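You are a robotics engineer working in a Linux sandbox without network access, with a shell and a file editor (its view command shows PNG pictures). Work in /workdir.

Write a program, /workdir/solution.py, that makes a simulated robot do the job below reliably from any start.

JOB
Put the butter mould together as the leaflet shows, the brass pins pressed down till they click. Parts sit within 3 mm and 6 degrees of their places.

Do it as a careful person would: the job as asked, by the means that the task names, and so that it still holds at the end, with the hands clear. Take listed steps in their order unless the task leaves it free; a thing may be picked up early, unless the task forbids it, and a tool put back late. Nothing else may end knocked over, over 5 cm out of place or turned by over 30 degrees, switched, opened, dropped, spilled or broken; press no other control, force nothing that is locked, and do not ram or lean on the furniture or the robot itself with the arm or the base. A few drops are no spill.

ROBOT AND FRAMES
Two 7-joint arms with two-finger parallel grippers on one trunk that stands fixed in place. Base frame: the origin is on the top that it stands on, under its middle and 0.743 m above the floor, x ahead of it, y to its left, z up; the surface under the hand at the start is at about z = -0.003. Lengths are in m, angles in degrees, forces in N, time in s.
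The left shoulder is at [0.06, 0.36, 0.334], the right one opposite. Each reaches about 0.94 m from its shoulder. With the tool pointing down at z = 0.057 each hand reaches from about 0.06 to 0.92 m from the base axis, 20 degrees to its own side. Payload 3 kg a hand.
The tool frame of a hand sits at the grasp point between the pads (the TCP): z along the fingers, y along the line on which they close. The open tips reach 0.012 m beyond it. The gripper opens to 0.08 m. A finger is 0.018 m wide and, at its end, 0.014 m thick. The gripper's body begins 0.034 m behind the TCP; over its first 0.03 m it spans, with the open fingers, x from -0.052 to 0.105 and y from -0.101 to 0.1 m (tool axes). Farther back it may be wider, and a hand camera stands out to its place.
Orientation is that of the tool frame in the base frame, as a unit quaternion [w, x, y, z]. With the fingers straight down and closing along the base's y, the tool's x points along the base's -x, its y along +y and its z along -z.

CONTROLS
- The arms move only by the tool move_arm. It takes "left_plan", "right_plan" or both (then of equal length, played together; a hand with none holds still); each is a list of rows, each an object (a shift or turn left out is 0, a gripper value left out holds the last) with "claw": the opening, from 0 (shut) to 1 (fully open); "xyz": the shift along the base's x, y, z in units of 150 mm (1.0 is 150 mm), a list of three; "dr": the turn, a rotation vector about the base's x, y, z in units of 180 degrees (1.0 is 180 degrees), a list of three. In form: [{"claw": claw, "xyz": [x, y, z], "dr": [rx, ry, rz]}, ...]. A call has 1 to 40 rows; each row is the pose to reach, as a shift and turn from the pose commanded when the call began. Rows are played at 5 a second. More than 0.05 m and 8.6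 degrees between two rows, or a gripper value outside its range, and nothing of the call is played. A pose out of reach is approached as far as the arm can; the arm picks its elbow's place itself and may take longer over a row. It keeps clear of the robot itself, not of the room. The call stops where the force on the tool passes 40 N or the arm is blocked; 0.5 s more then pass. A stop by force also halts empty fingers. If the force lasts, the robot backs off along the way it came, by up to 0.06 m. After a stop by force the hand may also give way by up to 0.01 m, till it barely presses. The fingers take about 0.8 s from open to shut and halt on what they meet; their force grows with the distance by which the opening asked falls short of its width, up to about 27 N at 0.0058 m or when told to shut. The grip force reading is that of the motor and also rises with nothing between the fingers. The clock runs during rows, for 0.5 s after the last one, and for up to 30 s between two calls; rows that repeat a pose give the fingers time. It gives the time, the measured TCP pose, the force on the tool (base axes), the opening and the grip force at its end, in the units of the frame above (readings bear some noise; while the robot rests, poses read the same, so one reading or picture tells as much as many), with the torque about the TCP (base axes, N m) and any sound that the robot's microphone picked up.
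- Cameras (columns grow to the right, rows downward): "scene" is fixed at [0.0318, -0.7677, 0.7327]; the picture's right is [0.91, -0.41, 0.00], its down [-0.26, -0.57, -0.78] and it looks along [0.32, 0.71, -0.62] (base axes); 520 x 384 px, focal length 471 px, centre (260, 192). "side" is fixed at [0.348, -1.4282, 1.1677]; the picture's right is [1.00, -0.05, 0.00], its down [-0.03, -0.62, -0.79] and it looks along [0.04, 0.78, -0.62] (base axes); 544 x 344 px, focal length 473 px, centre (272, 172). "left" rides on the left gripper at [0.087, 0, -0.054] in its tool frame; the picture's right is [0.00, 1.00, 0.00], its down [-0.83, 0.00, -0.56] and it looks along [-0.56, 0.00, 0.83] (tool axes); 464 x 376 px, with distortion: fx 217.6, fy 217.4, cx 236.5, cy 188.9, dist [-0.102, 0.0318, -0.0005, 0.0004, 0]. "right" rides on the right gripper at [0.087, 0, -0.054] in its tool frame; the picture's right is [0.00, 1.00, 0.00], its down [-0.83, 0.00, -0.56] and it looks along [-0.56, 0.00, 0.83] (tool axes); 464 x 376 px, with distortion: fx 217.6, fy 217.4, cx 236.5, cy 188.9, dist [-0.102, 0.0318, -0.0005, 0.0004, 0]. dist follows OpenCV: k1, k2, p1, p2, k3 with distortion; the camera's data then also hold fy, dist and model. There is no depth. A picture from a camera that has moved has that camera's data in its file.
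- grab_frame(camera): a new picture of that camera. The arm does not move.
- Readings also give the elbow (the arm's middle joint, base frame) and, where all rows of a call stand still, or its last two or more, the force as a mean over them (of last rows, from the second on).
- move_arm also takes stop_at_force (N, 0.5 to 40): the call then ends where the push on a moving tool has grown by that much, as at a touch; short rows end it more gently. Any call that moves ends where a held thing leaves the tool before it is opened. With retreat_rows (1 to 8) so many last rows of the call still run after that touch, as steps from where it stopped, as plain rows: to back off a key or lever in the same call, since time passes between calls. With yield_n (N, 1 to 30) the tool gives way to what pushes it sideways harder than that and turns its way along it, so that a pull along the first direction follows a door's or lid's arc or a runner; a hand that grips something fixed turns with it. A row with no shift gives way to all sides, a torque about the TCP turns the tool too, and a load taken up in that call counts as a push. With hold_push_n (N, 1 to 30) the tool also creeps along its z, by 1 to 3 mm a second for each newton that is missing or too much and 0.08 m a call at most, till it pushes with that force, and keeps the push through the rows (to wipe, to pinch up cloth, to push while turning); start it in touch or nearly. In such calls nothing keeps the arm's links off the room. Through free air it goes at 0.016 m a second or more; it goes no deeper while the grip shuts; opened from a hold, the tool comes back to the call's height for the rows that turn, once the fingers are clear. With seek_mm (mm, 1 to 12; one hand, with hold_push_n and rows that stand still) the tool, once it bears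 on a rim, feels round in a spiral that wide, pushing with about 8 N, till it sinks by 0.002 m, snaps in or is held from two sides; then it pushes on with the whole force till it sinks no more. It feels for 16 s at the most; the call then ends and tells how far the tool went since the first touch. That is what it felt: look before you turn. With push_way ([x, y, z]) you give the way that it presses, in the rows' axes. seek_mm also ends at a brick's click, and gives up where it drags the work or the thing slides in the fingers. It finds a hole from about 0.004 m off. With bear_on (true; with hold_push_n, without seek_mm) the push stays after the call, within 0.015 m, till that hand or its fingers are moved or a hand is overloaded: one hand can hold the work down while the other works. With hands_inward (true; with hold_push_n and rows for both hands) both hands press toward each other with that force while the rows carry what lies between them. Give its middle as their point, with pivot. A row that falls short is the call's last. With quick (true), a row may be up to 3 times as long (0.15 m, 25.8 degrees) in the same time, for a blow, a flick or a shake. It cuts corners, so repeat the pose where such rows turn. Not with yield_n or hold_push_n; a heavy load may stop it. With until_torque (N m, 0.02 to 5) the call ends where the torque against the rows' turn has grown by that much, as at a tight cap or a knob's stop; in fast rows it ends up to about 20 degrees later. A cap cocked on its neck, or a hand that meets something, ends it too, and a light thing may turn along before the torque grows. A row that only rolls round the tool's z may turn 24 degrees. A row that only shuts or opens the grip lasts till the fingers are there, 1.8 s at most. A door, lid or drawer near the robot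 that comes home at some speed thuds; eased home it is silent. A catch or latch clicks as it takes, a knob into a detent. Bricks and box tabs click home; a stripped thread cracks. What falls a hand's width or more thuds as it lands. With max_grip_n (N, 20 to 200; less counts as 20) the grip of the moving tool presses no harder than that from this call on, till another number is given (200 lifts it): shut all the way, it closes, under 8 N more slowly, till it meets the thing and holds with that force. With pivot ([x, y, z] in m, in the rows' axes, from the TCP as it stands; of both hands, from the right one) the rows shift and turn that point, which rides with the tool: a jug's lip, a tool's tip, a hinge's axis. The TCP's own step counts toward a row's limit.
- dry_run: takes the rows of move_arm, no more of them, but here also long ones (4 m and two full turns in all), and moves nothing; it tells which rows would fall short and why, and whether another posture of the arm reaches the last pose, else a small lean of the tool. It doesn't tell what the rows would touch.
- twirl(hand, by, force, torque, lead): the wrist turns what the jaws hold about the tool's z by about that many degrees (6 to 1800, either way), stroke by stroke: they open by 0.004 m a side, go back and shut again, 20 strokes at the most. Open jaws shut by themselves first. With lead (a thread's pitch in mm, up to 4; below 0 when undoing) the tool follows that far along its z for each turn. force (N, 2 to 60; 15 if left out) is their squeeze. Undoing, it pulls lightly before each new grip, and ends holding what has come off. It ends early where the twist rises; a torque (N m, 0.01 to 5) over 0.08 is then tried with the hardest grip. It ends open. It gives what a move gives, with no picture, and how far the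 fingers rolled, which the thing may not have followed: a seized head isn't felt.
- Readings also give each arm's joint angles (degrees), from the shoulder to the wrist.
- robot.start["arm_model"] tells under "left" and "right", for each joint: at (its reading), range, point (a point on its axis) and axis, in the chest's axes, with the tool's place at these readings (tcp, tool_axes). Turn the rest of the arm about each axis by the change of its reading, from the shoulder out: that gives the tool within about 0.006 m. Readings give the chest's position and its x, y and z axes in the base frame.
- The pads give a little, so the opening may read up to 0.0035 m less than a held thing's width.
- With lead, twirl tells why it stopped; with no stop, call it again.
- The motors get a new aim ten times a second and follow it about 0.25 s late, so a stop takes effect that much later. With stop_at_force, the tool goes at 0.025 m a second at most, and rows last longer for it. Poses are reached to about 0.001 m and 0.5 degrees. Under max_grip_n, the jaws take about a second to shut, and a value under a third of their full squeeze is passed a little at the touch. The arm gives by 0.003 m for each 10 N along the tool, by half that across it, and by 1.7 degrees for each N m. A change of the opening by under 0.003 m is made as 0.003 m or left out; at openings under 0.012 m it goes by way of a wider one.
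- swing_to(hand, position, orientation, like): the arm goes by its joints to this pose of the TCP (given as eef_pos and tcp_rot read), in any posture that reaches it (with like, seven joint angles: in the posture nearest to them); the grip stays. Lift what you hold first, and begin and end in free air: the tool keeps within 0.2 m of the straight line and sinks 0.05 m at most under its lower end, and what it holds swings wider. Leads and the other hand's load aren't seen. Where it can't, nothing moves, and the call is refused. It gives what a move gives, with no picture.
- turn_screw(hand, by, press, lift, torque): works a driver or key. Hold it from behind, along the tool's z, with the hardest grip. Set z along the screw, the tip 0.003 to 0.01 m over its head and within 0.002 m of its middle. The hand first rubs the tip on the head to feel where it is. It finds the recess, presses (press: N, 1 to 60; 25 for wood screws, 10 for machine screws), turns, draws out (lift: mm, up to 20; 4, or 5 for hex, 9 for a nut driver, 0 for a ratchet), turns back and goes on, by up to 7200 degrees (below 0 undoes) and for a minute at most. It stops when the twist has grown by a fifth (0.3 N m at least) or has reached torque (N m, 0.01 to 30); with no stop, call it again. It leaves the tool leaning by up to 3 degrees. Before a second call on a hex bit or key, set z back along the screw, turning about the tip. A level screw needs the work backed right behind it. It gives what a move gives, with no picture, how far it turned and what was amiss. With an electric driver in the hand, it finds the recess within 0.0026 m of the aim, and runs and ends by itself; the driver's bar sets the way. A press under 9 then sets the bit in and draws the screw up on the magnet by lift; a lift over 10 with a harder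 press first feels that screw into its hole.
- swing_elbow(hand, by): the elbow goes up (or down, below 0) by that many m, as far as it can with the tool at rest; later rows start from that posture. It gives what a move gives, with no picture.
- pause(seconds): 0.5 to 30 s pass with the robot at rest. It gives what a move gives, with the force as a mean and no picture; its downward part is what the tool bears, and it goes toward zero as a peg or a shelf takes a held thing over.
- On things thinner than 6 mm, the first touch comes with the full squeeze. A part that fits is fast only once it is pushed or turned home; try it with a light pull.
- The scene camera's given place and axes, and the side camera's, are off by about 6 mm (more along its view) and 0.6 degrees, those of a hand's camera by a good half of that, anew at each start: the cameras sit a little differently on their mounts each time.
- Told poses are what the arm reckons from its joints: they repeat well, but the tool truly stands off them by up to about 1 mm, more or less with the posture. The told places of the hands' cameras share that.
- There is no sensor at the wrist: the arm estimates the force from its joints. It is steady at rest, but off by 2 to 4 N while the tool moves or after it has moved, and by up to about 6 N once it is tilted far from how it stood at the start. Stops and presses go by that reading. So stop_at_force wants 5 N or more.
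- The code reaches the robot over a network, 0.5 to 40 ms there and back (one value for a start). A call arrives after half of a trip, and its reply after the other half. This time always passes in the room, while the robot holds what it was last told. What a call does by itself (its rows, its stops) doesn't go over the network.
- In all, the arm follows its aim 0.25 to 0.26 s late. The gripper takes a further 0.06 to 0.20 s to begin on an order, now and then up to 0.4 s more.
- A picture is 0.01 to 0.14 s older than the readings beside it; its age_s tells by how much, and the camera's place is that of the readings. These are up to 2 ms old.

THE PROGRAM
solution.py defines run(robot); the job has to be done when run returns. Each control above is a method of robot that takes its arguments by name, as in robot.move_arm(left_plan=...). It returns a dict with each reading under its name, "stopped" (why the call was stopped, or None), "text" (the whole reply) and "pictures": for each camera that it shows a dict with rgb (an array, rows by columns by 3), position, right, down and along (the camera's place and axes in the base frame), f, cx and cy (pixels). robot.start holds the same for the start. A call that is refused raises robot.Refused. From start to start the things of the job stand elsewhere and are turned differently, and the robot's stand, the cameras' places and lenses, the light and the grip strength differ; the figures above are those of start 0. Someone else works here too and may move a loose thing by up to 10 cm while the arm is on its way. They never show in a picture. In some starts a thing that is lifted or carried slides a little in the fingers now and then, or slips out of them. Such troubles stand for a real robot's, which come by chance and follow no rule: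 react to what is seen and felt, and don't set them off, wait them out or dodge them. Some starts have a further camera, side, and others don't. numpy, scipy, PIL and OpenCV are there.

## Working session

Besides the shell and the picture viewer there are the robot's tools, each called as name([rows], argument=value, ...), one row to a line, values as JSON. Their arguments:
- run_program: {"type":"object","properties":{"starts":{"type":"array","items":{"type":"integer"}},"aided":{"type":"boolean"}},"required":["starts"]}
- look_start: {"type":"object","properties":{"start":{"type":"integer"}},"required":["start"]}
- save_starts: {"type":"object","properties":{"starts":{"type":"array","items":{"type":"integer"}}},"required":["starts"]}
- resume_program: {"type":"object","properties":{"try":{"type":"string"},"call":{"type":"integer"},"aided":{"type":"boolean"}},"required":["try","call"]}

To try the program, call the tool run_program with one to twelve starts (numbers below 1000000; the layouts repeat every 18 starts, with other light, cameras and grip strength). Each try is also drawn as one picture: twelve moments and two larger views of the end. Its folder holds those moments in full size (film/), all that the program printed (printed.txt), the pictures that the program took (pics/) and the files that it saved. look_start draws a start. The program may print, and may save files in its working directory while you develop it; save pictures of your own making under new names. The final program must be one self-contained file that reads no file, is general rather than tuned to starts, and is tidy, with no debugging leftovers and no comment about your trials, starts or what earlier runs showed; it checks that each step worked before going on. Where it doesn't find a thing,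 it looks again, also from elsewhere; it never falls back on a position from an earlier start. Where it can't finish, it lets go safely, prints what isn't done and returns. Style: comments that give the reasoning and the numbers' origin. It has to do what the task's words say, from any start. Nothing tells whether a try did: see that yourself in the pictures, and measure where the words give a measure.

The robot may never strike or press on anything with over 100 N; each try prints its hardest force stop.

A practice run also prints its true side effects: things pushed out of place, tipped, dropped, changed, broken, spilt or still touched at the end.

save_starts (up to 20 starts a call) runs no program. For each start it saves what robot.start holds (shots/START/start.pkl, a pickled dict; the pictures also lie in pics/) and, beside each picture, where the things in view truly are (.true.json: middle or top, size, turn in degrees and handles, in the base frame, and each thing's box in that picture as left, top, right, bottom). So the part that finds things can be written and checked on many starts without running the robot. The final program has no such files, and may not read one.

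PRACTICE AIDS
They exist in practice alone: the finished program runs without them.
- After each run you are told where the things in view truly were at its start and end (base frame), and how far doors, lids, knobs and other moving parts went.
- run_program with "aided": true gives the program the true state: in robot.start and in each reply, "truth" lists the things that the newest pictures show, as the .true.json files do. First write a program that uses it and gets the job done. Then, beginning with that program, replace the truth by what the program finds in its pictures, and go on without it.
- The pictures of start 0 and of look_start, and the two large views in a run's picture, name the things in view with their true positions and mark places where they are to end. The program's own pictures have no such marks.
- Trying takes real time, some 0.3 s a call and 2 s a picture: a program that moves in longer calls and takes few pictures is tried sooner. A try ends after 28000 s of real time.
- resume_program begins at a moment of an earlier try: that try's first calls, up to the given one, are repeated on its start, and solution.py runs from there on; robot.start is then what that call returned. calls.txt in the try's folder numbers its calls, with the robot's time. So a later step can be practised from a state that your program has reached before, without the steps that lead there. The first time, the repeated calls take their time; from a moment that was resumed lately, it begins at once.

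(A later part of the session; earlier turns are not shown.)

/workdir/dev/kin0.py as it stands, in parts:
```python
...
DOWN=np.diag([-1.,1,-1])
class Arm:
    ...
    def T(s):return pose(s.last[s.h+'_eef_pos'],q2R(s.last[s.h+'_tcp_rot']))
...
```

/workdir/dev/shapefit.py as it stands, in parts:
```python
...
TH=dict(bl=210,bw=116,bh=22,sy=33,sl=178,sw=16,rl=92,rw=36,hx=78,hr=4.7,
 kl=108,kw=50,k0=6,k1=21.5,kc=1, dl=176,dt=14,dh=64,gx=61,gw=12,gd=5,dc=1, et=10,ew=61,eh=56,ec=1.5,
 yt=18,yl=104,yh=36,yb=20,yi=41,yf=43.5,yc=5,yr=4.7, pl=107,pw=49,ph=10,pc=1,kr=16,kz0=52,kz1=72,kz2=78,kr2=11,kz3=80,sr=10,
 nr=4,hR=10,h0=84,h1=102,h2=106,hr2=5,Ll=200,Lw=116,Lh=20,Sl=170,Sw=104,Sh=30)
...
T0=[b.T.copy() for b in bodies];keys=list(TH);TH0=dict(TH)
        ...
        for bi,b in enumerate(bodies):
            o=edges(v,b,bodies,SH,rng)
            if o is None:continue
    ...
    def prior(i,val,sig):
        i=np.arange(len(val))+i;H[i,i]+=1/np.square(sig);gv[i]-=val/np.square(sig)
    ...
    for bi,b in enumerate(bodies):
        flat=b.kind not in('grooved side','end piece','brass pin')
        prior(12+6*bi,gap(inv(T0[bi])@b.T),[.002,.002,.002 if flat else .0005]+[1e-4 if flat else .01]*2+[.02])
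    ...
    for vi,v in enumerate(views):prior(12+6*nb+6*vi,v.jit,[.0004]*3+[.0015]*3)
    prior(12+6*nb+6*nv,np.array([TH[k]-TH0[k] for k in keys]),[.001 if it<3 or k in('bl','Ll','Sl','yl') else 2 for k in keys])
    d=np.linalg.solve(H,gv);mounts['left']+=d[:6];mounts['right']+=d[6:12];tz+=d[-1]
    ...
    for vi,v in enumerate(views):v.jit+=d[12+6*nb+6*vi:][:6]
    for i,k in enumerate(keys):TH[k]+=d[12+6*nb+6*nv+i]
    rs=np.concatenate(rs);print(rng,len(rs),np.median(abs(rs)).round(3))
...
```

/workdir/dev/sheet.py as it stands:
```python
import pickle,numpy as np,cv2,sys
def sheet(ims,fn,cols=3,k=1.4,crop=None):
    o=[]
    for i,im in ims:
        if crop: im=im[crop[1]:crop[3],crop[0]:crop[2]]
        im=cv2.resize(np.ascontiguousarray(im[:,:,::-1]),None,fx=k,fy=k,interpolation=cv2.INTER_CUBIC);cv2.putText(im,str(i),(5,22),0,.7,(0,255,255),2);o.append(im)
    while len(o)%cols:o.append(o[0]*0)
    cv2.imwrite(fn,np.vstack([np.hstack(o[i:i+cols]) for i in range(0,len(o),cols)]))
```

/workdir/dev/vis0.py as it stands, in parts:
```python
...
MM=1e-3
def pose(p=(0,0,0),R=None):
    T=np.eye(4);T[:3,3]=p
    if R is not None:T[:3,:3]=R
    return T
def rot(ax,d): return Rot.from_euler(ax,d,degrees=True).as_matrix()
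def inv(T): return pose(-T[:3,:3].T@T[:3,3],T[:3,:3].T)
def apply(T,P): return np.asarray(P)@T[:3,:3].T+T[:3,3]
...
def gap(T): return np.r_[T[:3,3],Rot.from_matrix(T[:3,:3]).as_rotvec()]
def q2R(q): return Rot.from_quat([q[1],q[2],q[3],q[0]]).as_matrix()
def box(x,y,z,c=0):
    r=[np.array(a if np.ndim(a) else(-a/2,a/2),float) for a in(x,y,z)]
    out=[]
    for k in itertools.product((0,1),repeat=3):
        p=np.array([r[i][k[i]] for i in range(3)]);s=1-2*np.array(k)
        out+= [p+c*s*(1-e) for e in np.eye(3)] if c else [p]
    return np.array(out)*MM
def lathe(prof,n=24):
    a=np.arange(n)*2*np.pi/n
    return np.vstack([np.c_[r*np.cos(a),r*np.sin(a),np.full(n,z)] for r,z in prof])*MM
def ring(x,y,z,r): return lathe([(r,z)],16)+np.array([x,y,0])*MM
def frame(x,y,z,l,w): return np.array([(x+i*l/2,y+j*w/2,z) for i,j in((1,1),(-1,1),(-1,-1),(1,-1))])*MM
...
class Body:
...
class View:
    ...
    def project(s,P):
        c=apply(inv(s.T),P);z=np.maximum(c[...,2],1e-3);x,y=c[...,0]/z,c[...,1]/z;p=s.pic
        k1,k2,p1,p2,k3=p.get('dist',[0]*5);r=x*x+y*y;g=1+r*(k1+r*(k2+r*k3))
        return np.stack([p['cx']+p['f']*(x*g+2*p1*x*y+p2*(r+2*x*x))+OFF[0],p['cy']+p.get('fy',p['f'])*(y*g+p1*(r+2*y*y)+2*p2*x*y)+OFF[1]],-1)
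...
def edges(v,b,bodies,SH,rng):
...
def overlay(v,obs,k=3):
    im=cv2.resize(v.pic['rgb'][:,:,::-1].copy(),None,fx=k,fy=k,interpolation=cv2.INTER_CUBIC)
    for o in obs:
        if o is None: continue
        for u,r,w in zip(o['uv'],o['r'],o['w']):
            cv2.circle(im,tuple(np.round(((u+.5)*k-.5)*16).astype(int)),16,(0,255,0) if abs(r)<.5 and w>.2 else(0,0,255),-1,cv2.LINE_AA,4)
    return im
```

View /workdir/dev/a.png

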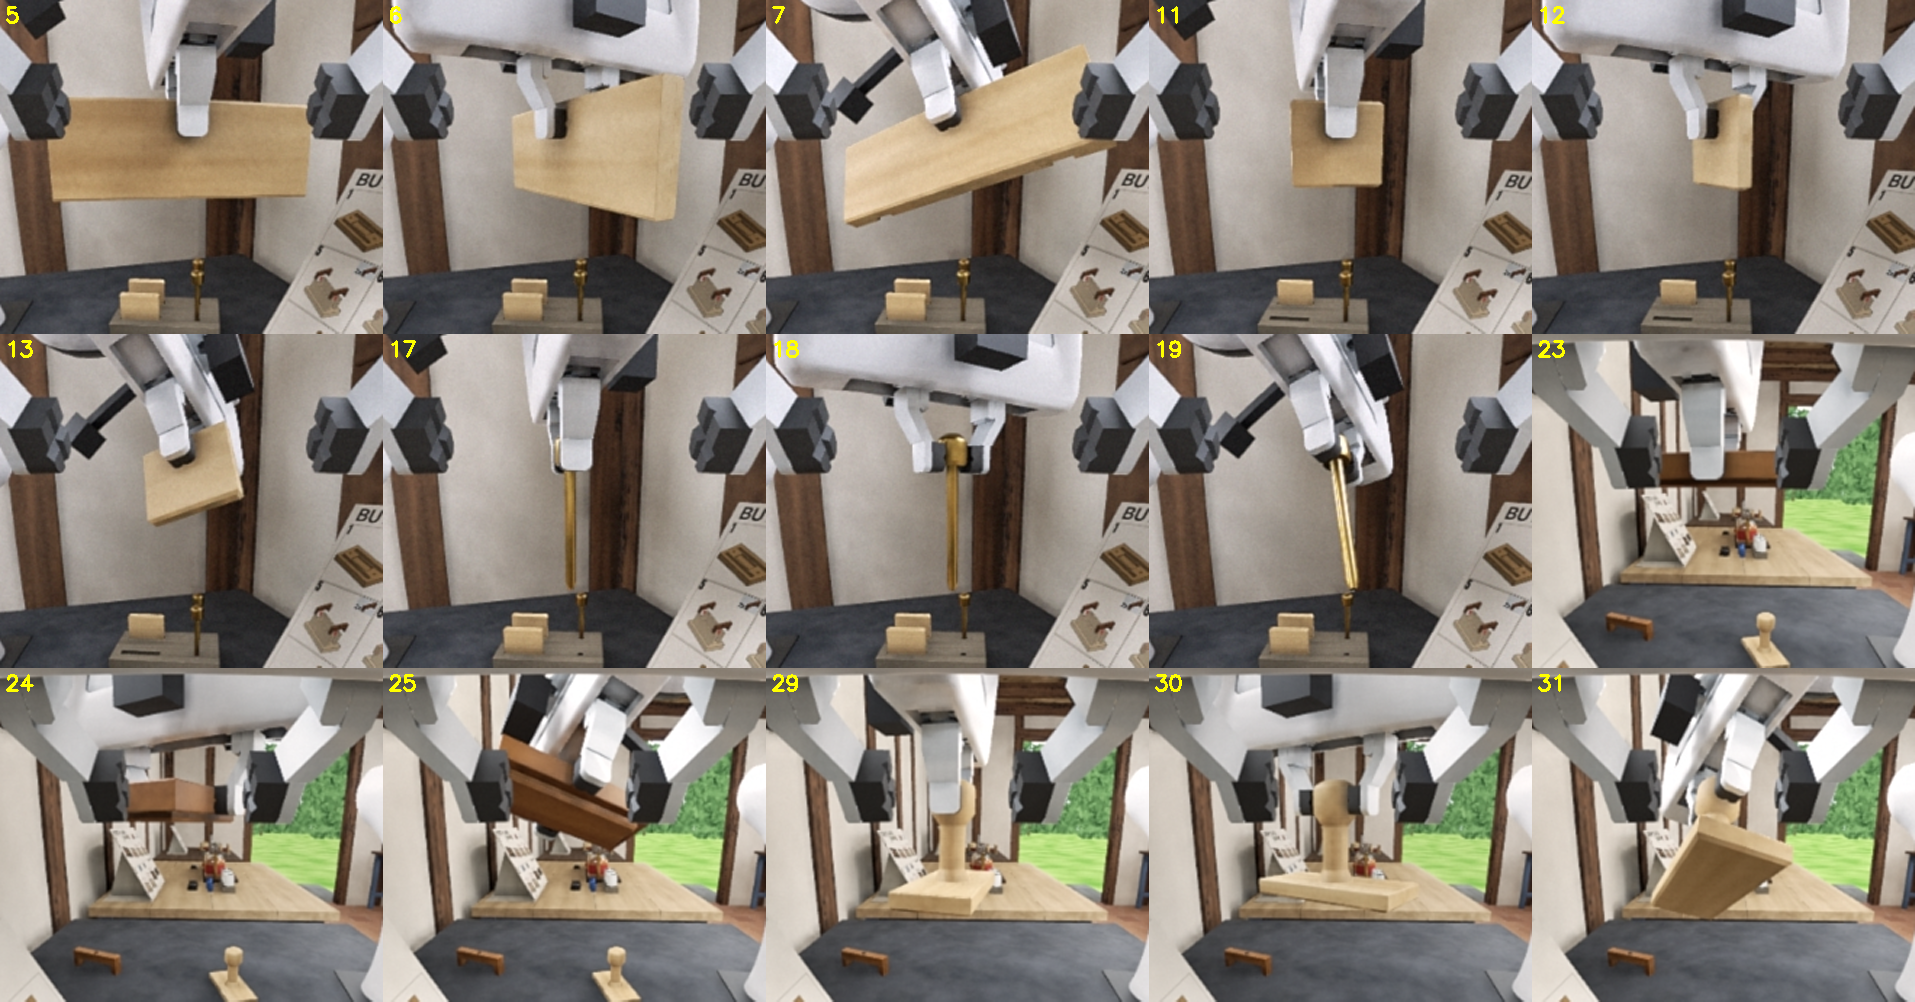

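View /workdir/dev/b.png

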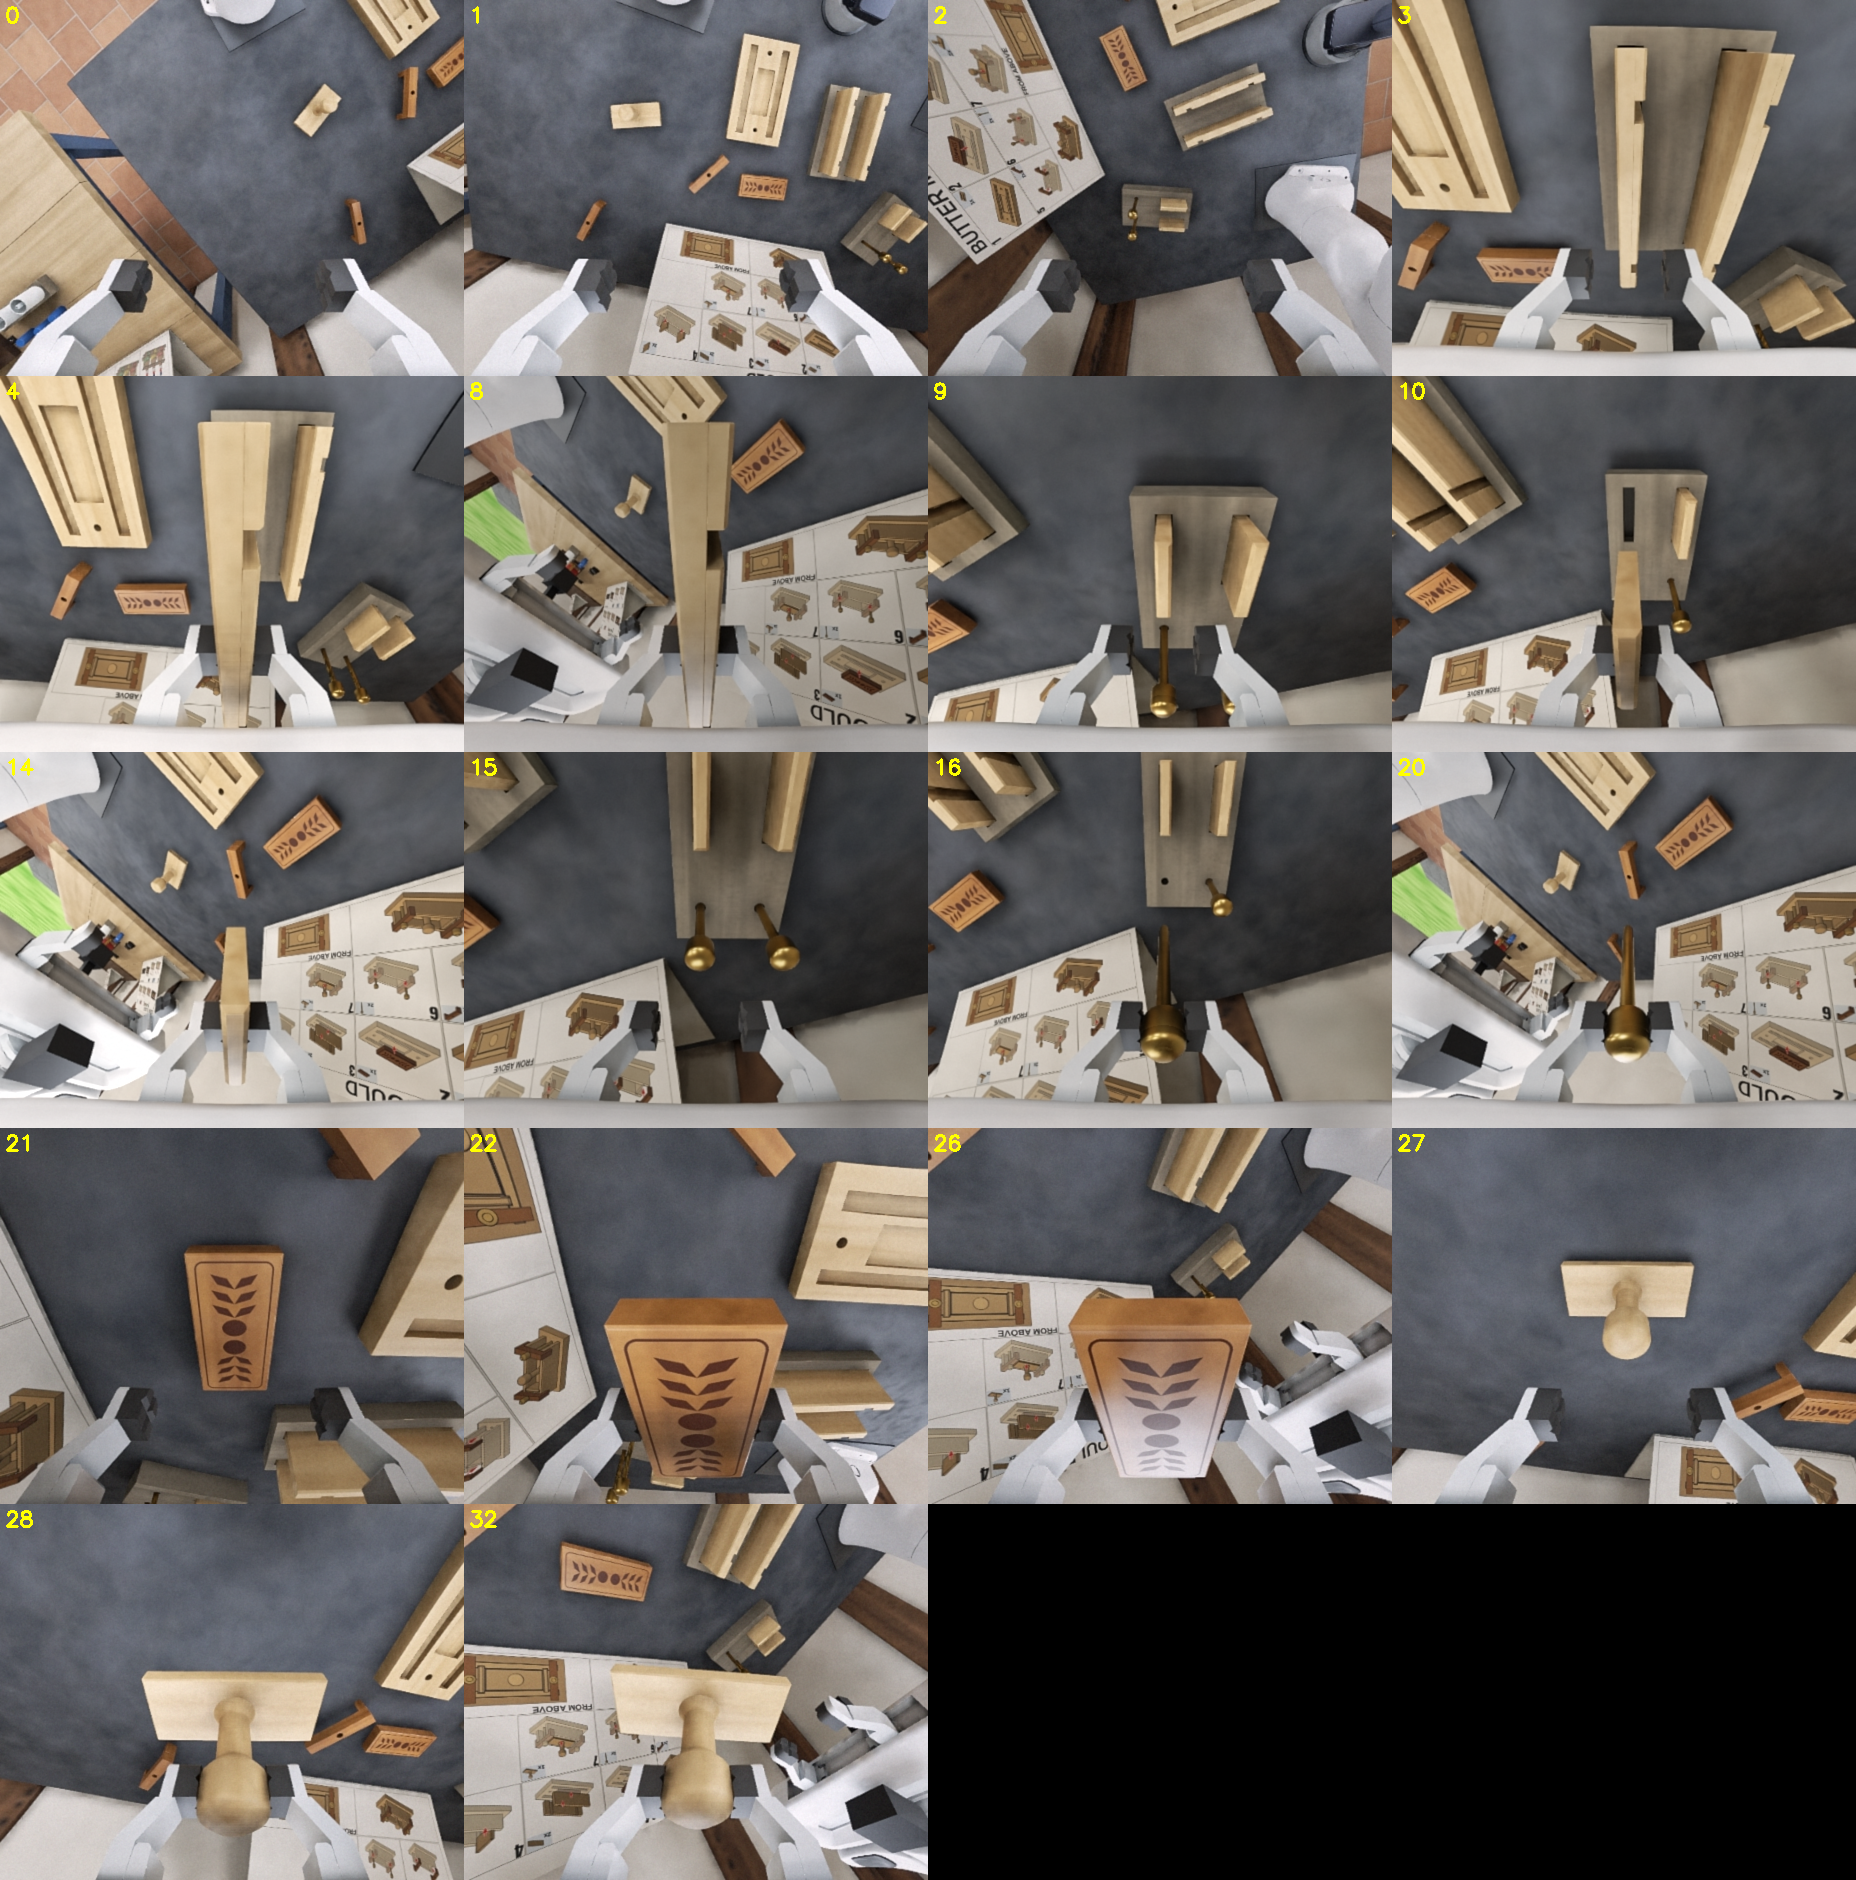

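```bash
cd /workdir/dev; python3 -c "
from sheet import *
p,tr=pickle.load(open('../runs/008_start0/parts.pkl','rb'))
def z(i,cx,cy,k,fl=True): 
    im=p[i]['pic']['rgb'];im=im[::-1,::-1] if fl else im;h=int(250/k)
    return cv2.resize(im[cy-h:cy+h,cx-h:cx+h,::-1].copy(),(500,500),interpolation=cv2.INTER_CUBIC)
cv2.imwrite('a.png',np.vstack([np.hstack([z(30,232,117,4.3),z(18,229,122,4.3),z(12,245,100,6)]),np.hstack([z(6,270,105,4.3),z(14,235,255,3,False),z(25,232,85,4)])]))
"
```

```text
(no output)
```

View /workdir/dev/a.png

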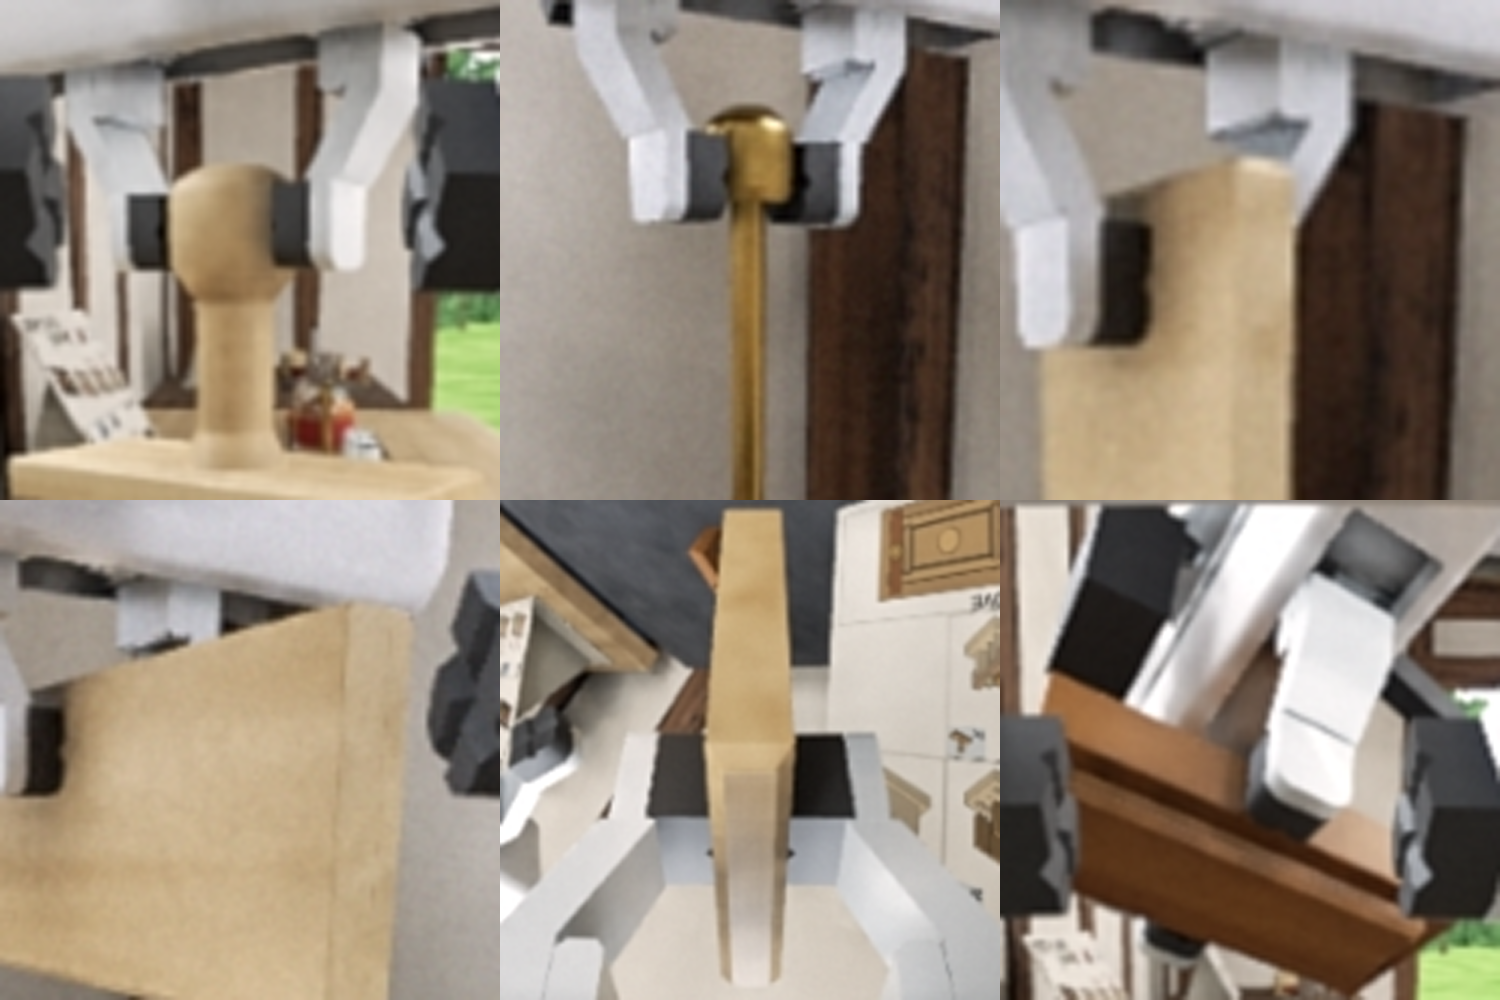

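```bash
cd /workdir/dev; python3 - <<'E'
s=open('shapefit.py').read()
a=s.index('TH=dict');b=s.index('T0=[b.T')
new='''TH=dict(bl=210,bw=116,bh=22,sy=33,sl=177.5,sw=15.5,rl=93,rw=37,hx=78,hr=4.6,
 kl=108,kw=50,k0=5.5,k1=21.5,kc=1,kb=.3,tl=92,tw=36,tc=1, dl=176,dt=14,dh=64,gx=60.5,gw=11.3,gd=5,dc=1.2,db=.4,gc=.5, et=10,ew=61,eh=56,ec=1.5,eb=.5,
 yt=18,yl=104,yh=36,yb=20,yi=41,yf=43.5,yc=5,yr=4.7, pl=107,pw=49,ph=11,pc=1,pb=1,kr=14.7,kr1=14.7,kz00=50,kz0=57,kz1=74,kz2=78,kr2=11,kz3=80,sr=9,
 nr=4,nr0=2.5,nz=4,hR=10,h0=88,hr0=9,h00=86,h1=102,h2=106,hr2=5,Ll=200,Lw=116,Lh=20,Sl=170,Sw=104,Sh=30)
def slab(x,y,z,top=0,bot=0):
    return np.vstack([frame(0,0,z[0],x-2*bot,y-2*bot),frame(0,0,z[0]+bot,x,y),frame(0,0,z[1]-top,x,y),frame(0,0,z[1],x-2*top,y-2*top)])
def geo(t):
    t=type('t',(),t)
    y0=t.dt/2-t.gd;S=slab(t.dl,t.dt,(0,t.dh),t.dc,t.db);S2=slab(t.dl,t.dt,(0,t.dh),t.gc,t.db)
    return {
 'butter mould base':([box(t.bl,t.bw,(0,t.bh))],[frame(0,s*t.sy,t.bh,t.sl,t.sw) for s in(1,-1)]+[frame(0,0,t.bh,t.rl,t.rw)]+[ring(s*t.hx,0,t.bh,t.hr) for s in(1,-1)]),
 'carved print block':([slab(t.kl,t.kw,(t.k0,t.k1),t.kc,t.kb),slab(t.tl,t.tw,(0,t.k0),0,t.tc)],[]),
 'grooved side':([np.minimum(S,[1,y0*MM,1])]+[np.clip(S2,[a*MM,y0*MM,-1],[b*MM,1,1]) for a,b in((-99,-t.gx-t.gw/2),(-t.gx+t.gw/2,t.gx-t.gw/2),(t.gx+t.gw/2,99))],[]),
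 'end piece':([slab(t.et,t.ew,(0,t.eh),t.ec,t.eb)],[]),
 'wooden yoke':([box(t.yt,t.yl,(t.yb,t.yh))]+[np.vstack([box(t.yt,(s*t.yi,s*t.yl/2),(t.yc,t.yb)),box(t.yt,(s*t.yf,s*t.yl/2),(0,1))]) for s in(1,-1)],[ring(0,0,t.yh,t.yr)]),
 'butter presser':([slab(t.pl,t.pw,(0,t.ph),t.pc,t.pb),lathe([(t.sr,t.ph),(t.sr,t.kz00)]),lathe([(t.sr,t.kz00),(t.kr,t.kz0),(t.kr1,t.kz1),(t.kr2,t.kz2),(2,t.kz3)])],[]),
 'brass pin':([lathe([(t.nr0,0),(t.nr,t.nz),(t.nr,t.h00)]),lathe([(t.hr0,t.h00),(t.hR,t.h0),(t.hR,t.h1),(t.hr2,t.h2)])],[]),
 'long drainer':([box(t.Lw,t.Ll,(0,t.Lh))],[]),'short drainer':([box(t.Sw,t.Sl,(0,t.Sh))],[])}
pics,tr=pickle.load(open('../runs/005_start0/parts.pkl','rb'))
mounts={'left':np.array([2,.5,-5,8,-4,-3])*1e-3,'right':np.array([2,-2.4,1.5,3.6,2,0])*1e-3}
mk=lambda x:View(x['pic'],x['h'],mounts,pose(x['p'],q2R(x['q'])),x['w'])
views=[mk(x) for i,x in enumerate(pics) if i not in(11,28,29,30)]
bodies=[Body(t['name'],pose([*t['centre'][:2],t['centre'][2]-t['size'][2]/2],rot('z',t['yaw']))) for t in tr if t['name']!='leaflet']
for v in views:v.bodies=list(bodies)
for b in bodies:b.held=False
p2,_=pickle.load(open('../runs/008_start0/parts.pkl','rb'));DOWN=np.diag([-1.,1,-1])
for i0,yaw,z,sg in((4,0,.0525,1),(10,90,.044,1),(16,90,.0945,1),(22,180,.017,-1),(28,90,.068,-1)):
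    c=[.4,.06*sg,.3];G=pose((0,0,z),rot('z',yaw)@DOWN)
    for ids,T in(([0],mk(p2[i0]).tool),([1],pose(c,DOWN)),([2],pose(c,rot('z',-70*sg)@DOWN)),([3,4],mk(p2[i0+4]).tool)):
        if i0==28 and ids!=[0]:G=pose((0,0,.07),rot('z',95)@DOWN)
        b=Body(p2[i0]['name'][5:],T@inv(G));b.held=True;bodies.append(b)
        for i in ids:v=mk(p2[i0+i]);v.bodies=[b];views.append(v)
'''
s=s[:a]+new+s[b:]
s=s.replace("o=edges(v,b,bodies,SH,rng)","o=edges(v,b,v.bodies,SH,rng) if b in v.bodies else None")
s=s.replace("        flat=b.kind","        if b.held: prior(12+6*bi,gap(inv(T0[bi])@b.T),[.001]*3+[.015]*3);continue\n        flat=b.kind")
s=s.replace("k in('bl','Ll','Sl','yl') else 2","k in('bl','Ll','Sl','yl','dh','eh','h2','kz3') else 1")
s=s.replace("TH[k]+=d[12+6*nb+6*nv+i]","TH[k]=max(.05,TH[k]+d[12+6*nb+6*nv+i])")
open('shapefit2.py','w').write(s)
E
python3 shapefit2.py | tail -39;  python3 -c "
import cv2,numpy as np
I=[cv2.imread(f'ov/{i}.png')[428:,400:1000] for i in (27,32,37,42,47,50)]
cv2.imwrite('a.png',np.vstack([np.hstack(I[:3]),np.hstack(I[3:])]))"
```

```text
1.5 17361 0.108
1.5 17370 0.108
{'bl': 210.0, 'bw': 116.05, 'bh': 21.26, 'sy': 32.94, 'sl': 177.38, 'sw': 15.23, 'rl': 93.23, 'rw': 37.12, 'hx': 77.99, 'hr': 4.53, 'kl': 107.51, 'kw': 49.9, 'k0': 5.14, 'k1': 21.17, 'kc': 0.86, 'kb': 0.35, 'tl': 92.14, 'tw': 35.87, 'tc': 1.28, 'dl': 176.07, 'dt': 13.66, 'dh': 64.0, 'gx': 60.51, 'gw': 10.95, 'gd': 4.86, 'dc': 0.7, 'db': 1.08, 'gc': 1.4, 'et': 10.02, 'ew': 60.7, 'eh': 56.0, 'ec': 2.25, 'eb': 1.7, 'yt': 18.13, 'yl': 104.0, 'yh': 35.43, 'yb': 19.65, 'yi': 40.6, 'yf': 43.37, 'yc': 5.71, 'yr': 4.58, 'pl': 106.87, 'pw': 49.35, 'ph': 11.56, 'pc': 0.67, 'pb': 1.66, 'kr': 15.1, 'kr1': 14.79, 'kz00': 49.83, 'kz0': 57.87, 'kz1': 74.83, 'kz2': 78.53, 'kr2': 10.68, 'kz3':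 80.0, 'sr': 9.07, 'nr': 3.82, 'nr0': 2.37, 'nz': 3.71, 'hR': 9.57, 'h0': 88.33, 'hr0': 8.69, 'h00': 86.38, 'h1': 102.3, 'h2': 106.0, 'hr2': 6.12, 'Ll': 200.0, 'Lw': 115.88, 'Lh': 19.06, 'Sl': 170.0, 'Sw': 103.95, 'Sh': 28.91} -0.002779266798594859
left [ 2.1   0.39 -4.83  0.46 -0.26 -0.15]
right [ 1.93 -2.64  1.61  0.23  0.12  0.01]
butter mould base [0.06 0.16 0.22] [0.   0.   0.14]
carved print block [-0.38  0.37  1.22] [-0.   -0.    0.23]
grooved side [ 0.41 -0.27 -0.63] [ 0.06 -0.02 -0.43]
end piece [-0.3   0.22 -0.36] [0.08 0.64 0.01]
wooden yoke [-0.14 -0.07  0.22] [-0.   -0.   -0.05]
grooved side [-0.19  0.26 -0.36] [-0.14 -0.04 -0.43]
end piece [ 0.03 -0.49 -0.1 ] [ 0.03  0.03 -0.06]
wooden yoke [-0.13  0.32  0.22] [ 0.  -0.   0.1]
butter presser [-0.35  0.57  0.22] [-0.    0.   -0.47]
brass pin [-0.18 -0.06  0.37] [-0.16 -0.14  0.07]
brass pin [ 0.27 -0.29  0.48] [-0.11  0.03 -0.13]
short drainer [-0.34  0.    0.22] [ 0.    0.   -0.05]
long drainer [0.6  0.39 0.22] [ 0.    0.   -0.42]
grooved side [-0.48  0.05  0.75] [-0.   -0.    0.02]
grooved side [-0.34  0.57  0.37] [ 0.12  0.09 -0.46]
grooved side [0.18 0.86 0.1 ] [-0.19  0.23  0.46]
grooved side [-0.43  0.12  0.38] [-0.49  0.05 -0.16]
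end piece [ 0.32 -0.25  0.37] [-0.09 -0.01  0.05]
end piece [1.06 0.55 1.69] [-0.26 -0.5   0.03]
end piece [0.57 0.75 0.89] [-0.05 -0.09  0.51]
end piece [0.5  0.1  0.59] [0.06 0.09 0.26]
brass pin [ 0.68 -0.15  0.23] [0.4  0.05 0.  ]
brass pin [ 0.56 -0.18 -1.74] [ 0.32 -0.06  0.03]
brass pin [-0.06 -0.14  0.45] [-0.19 -0.12 -0.  ]
brass pin [-0.24 -0.5   0.97] [ 0.04 -0.54 -0.03]
carved print block [-0.03  0.31  0.28] [ 0.01 -0.06  0.3 ]
carved print block [-0.   -0.32  0.13] [ 0.17 -0.31 -0.11]
carved print block [-0.15  0.08  0.52] [-0.42  0.15  0.1 ]
carved print block [0.22 0.12 0.36] [0.17 0.09 0.12]
butter presser [-0.6   0.07  1.32] [-0.03  0.14 -0.51]
butter presser [-0.33  0.88  0.35] [ 1.26 -0.61  0.04]
butter presser [-0.71  0.59  0.3 ] [-0.03  0.38  0.33]
butter presser [-0.53 -0.09  0.44] [0.69 0.46 0.37]
jit [0.249 0.239 0.284 0.031 0.035 0.03 ]
```

View /workdir/dev/a.png

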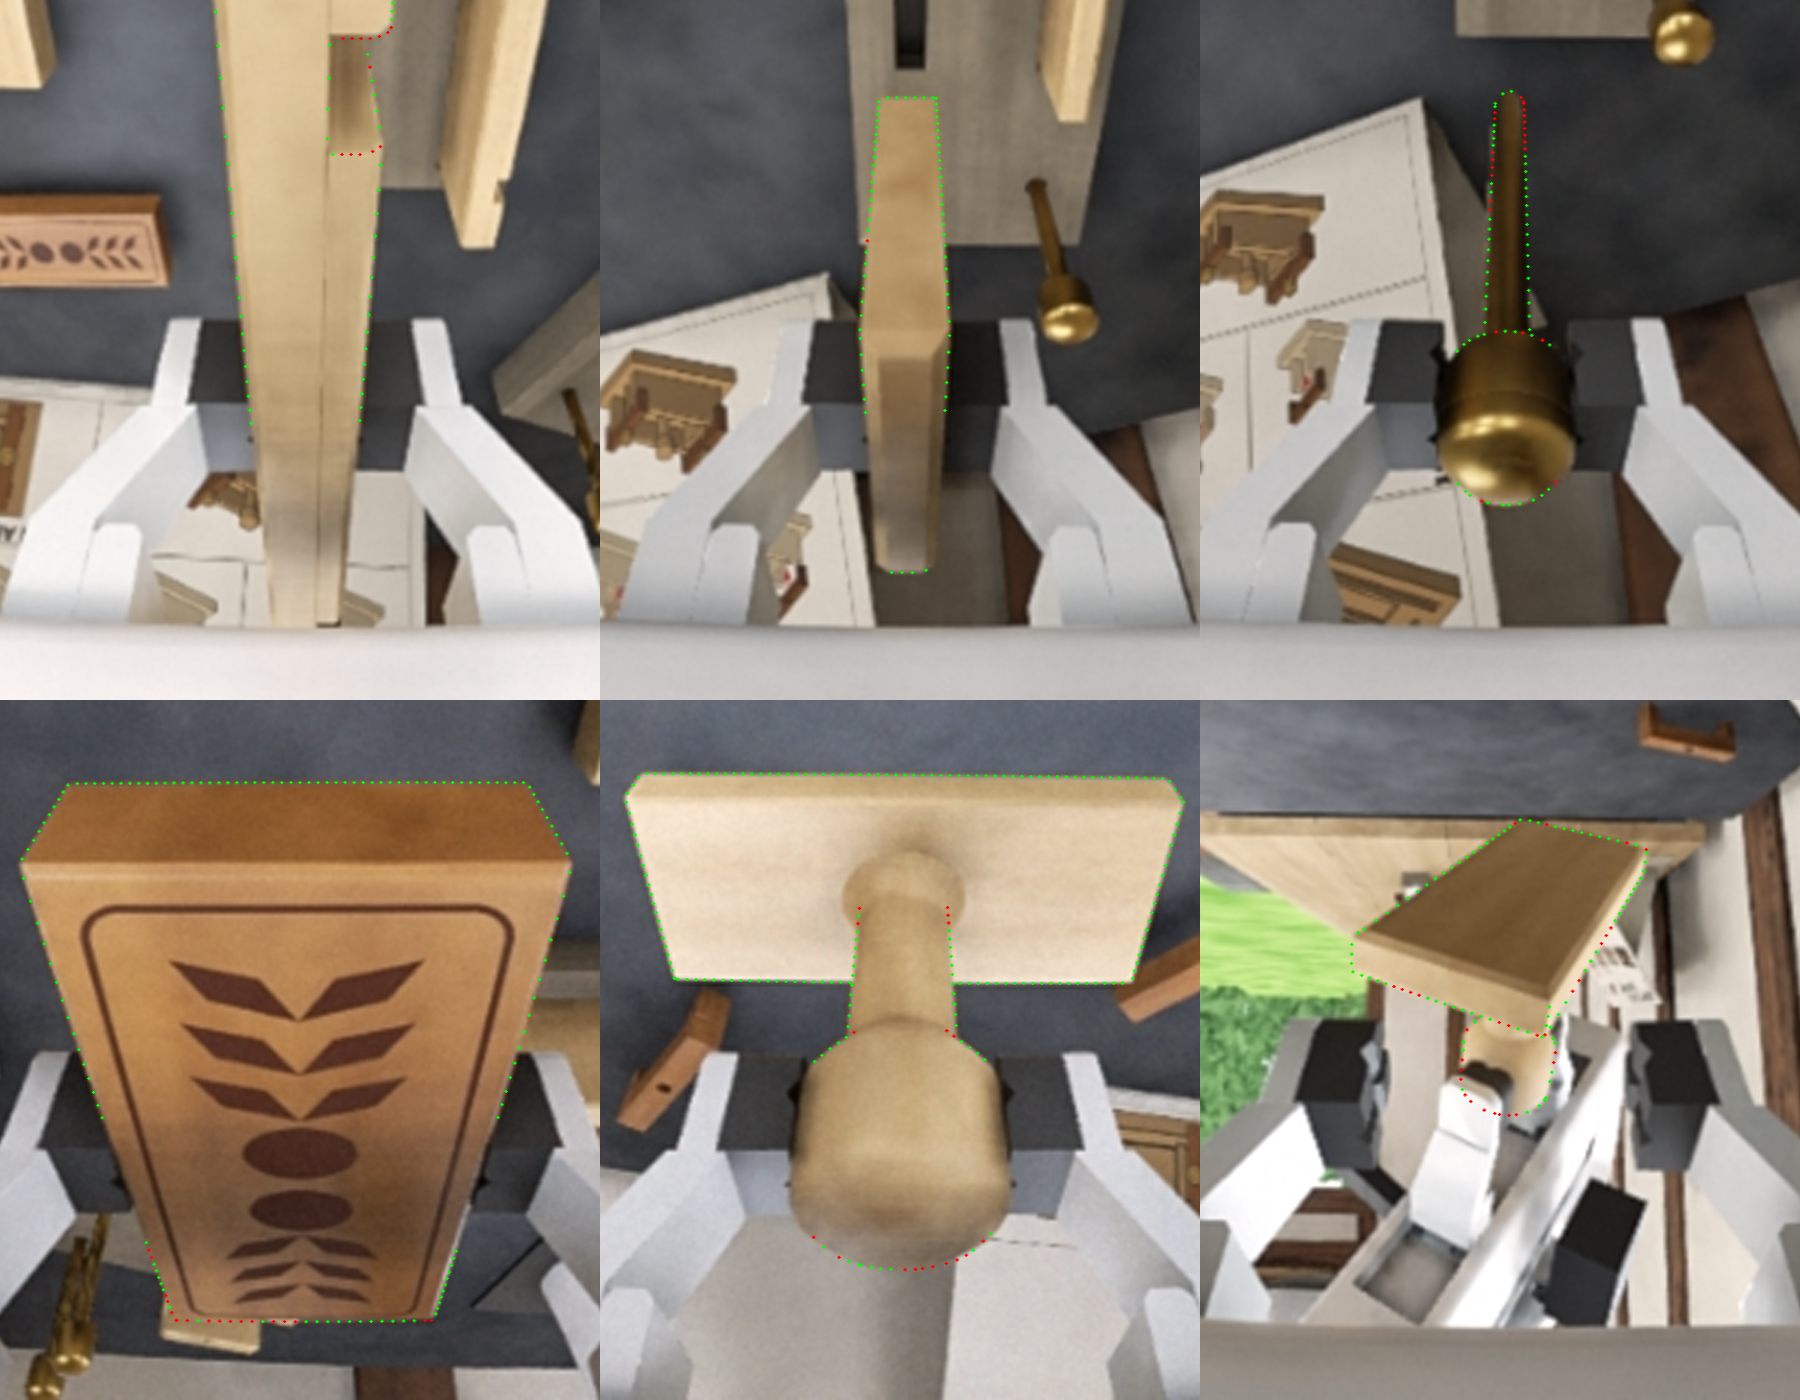

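```bash
cd /workdir/dev; cat > t2.py <<'E'
from vis0 import *
mounts={'left':np.array([2,.5,-5,8,-4,-3])*1e-3,'right':np.array([2,-2.4,1.5,3.6,2,0])*1e-3,'s':np.zeros(6)}
mk=lambda x:View(x['pic'],x['h'],mounts,pose(x['p'],q2R(x['q'])),x['w'])
p2,_=pickle.load(open('../runs/008_start0/parts.pkl','rb'))
lf=pickle.load(open('../runs/003_start0/leaf.pkl','rb'))
d=pickle.load(open('../shots/0/start.pkl','rb'))
S=[View(d['pictures'][k],h,mounts) for k,h in(('scene','s'),('side','s'),('left','left'),('right','right'))]
# views projected on a level plane: vertical edges become rays from the camera
F=pose((.649,.018,0),rot('z',5))
X,Y=np.meshgrid(np.arange(1.1,-.3,-.0025),np.arange(1.1,-.0,-.0025),indexing='ij')
ims=[]
for v,z in((mk(p2[2]),-.003),(mk(p2[5]),-.003),(S[2],-.003),(S[0],-.003)):
    uv=v.project(np.stack([X,Y,0*X+z],-1)).astype(np.float32);im=cv2.remap(v.pic['rgb'][:,:,::-1],uv[...,0],uv[...,1],1);ims.append(im)
ims+= [ims[0]//2+ims[1]//2,ims[2]//2+ims[1]//2,ims[0]//2+ims[3]//2,ims[2]//2+ims[3]//2]
for im in ims:
    im[::40]=(0,160,0);im[:,::40]=(0,160,0)
cv2.imwrite('a.png',np.vstack([np.hstack(ims[:4]),np.hstack(ims[4:])]))
DOWN=np.diag([-1.,1,-1]);o=[]
for i,R in((17,DOWN),(18,rot('z',-70)@DOWN),(19,rot('x',-35)@rot('z',-35)@DOWN)):
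    v=mk(p2[i]);im=overlay(v,[],2);T=pose((.4,.06,.3),R)
    for B in(box(46,204,(-70,-34)),box((-52,-20),44,(-80,-45)),box((78,107),26,(-78,-46)),box(20,(10,25),(-10,12)),box(22,(10,37),(-40,-30))):
        uv=v.project(apply(T,B))*2
        for a in range(8):
            for b in(1,2,4):
                if not a&b:cv2.line(im,tuple(uv[a].astype(int)),tuple(uv[a|b].astype(int)),(0,255,0),1)
    o.append(im[::-1,::-1][:300,150:750])
cv2.imwrite('b.png',np.hstack(o))
E
python3 t2.py
```

```text
(no output)
```

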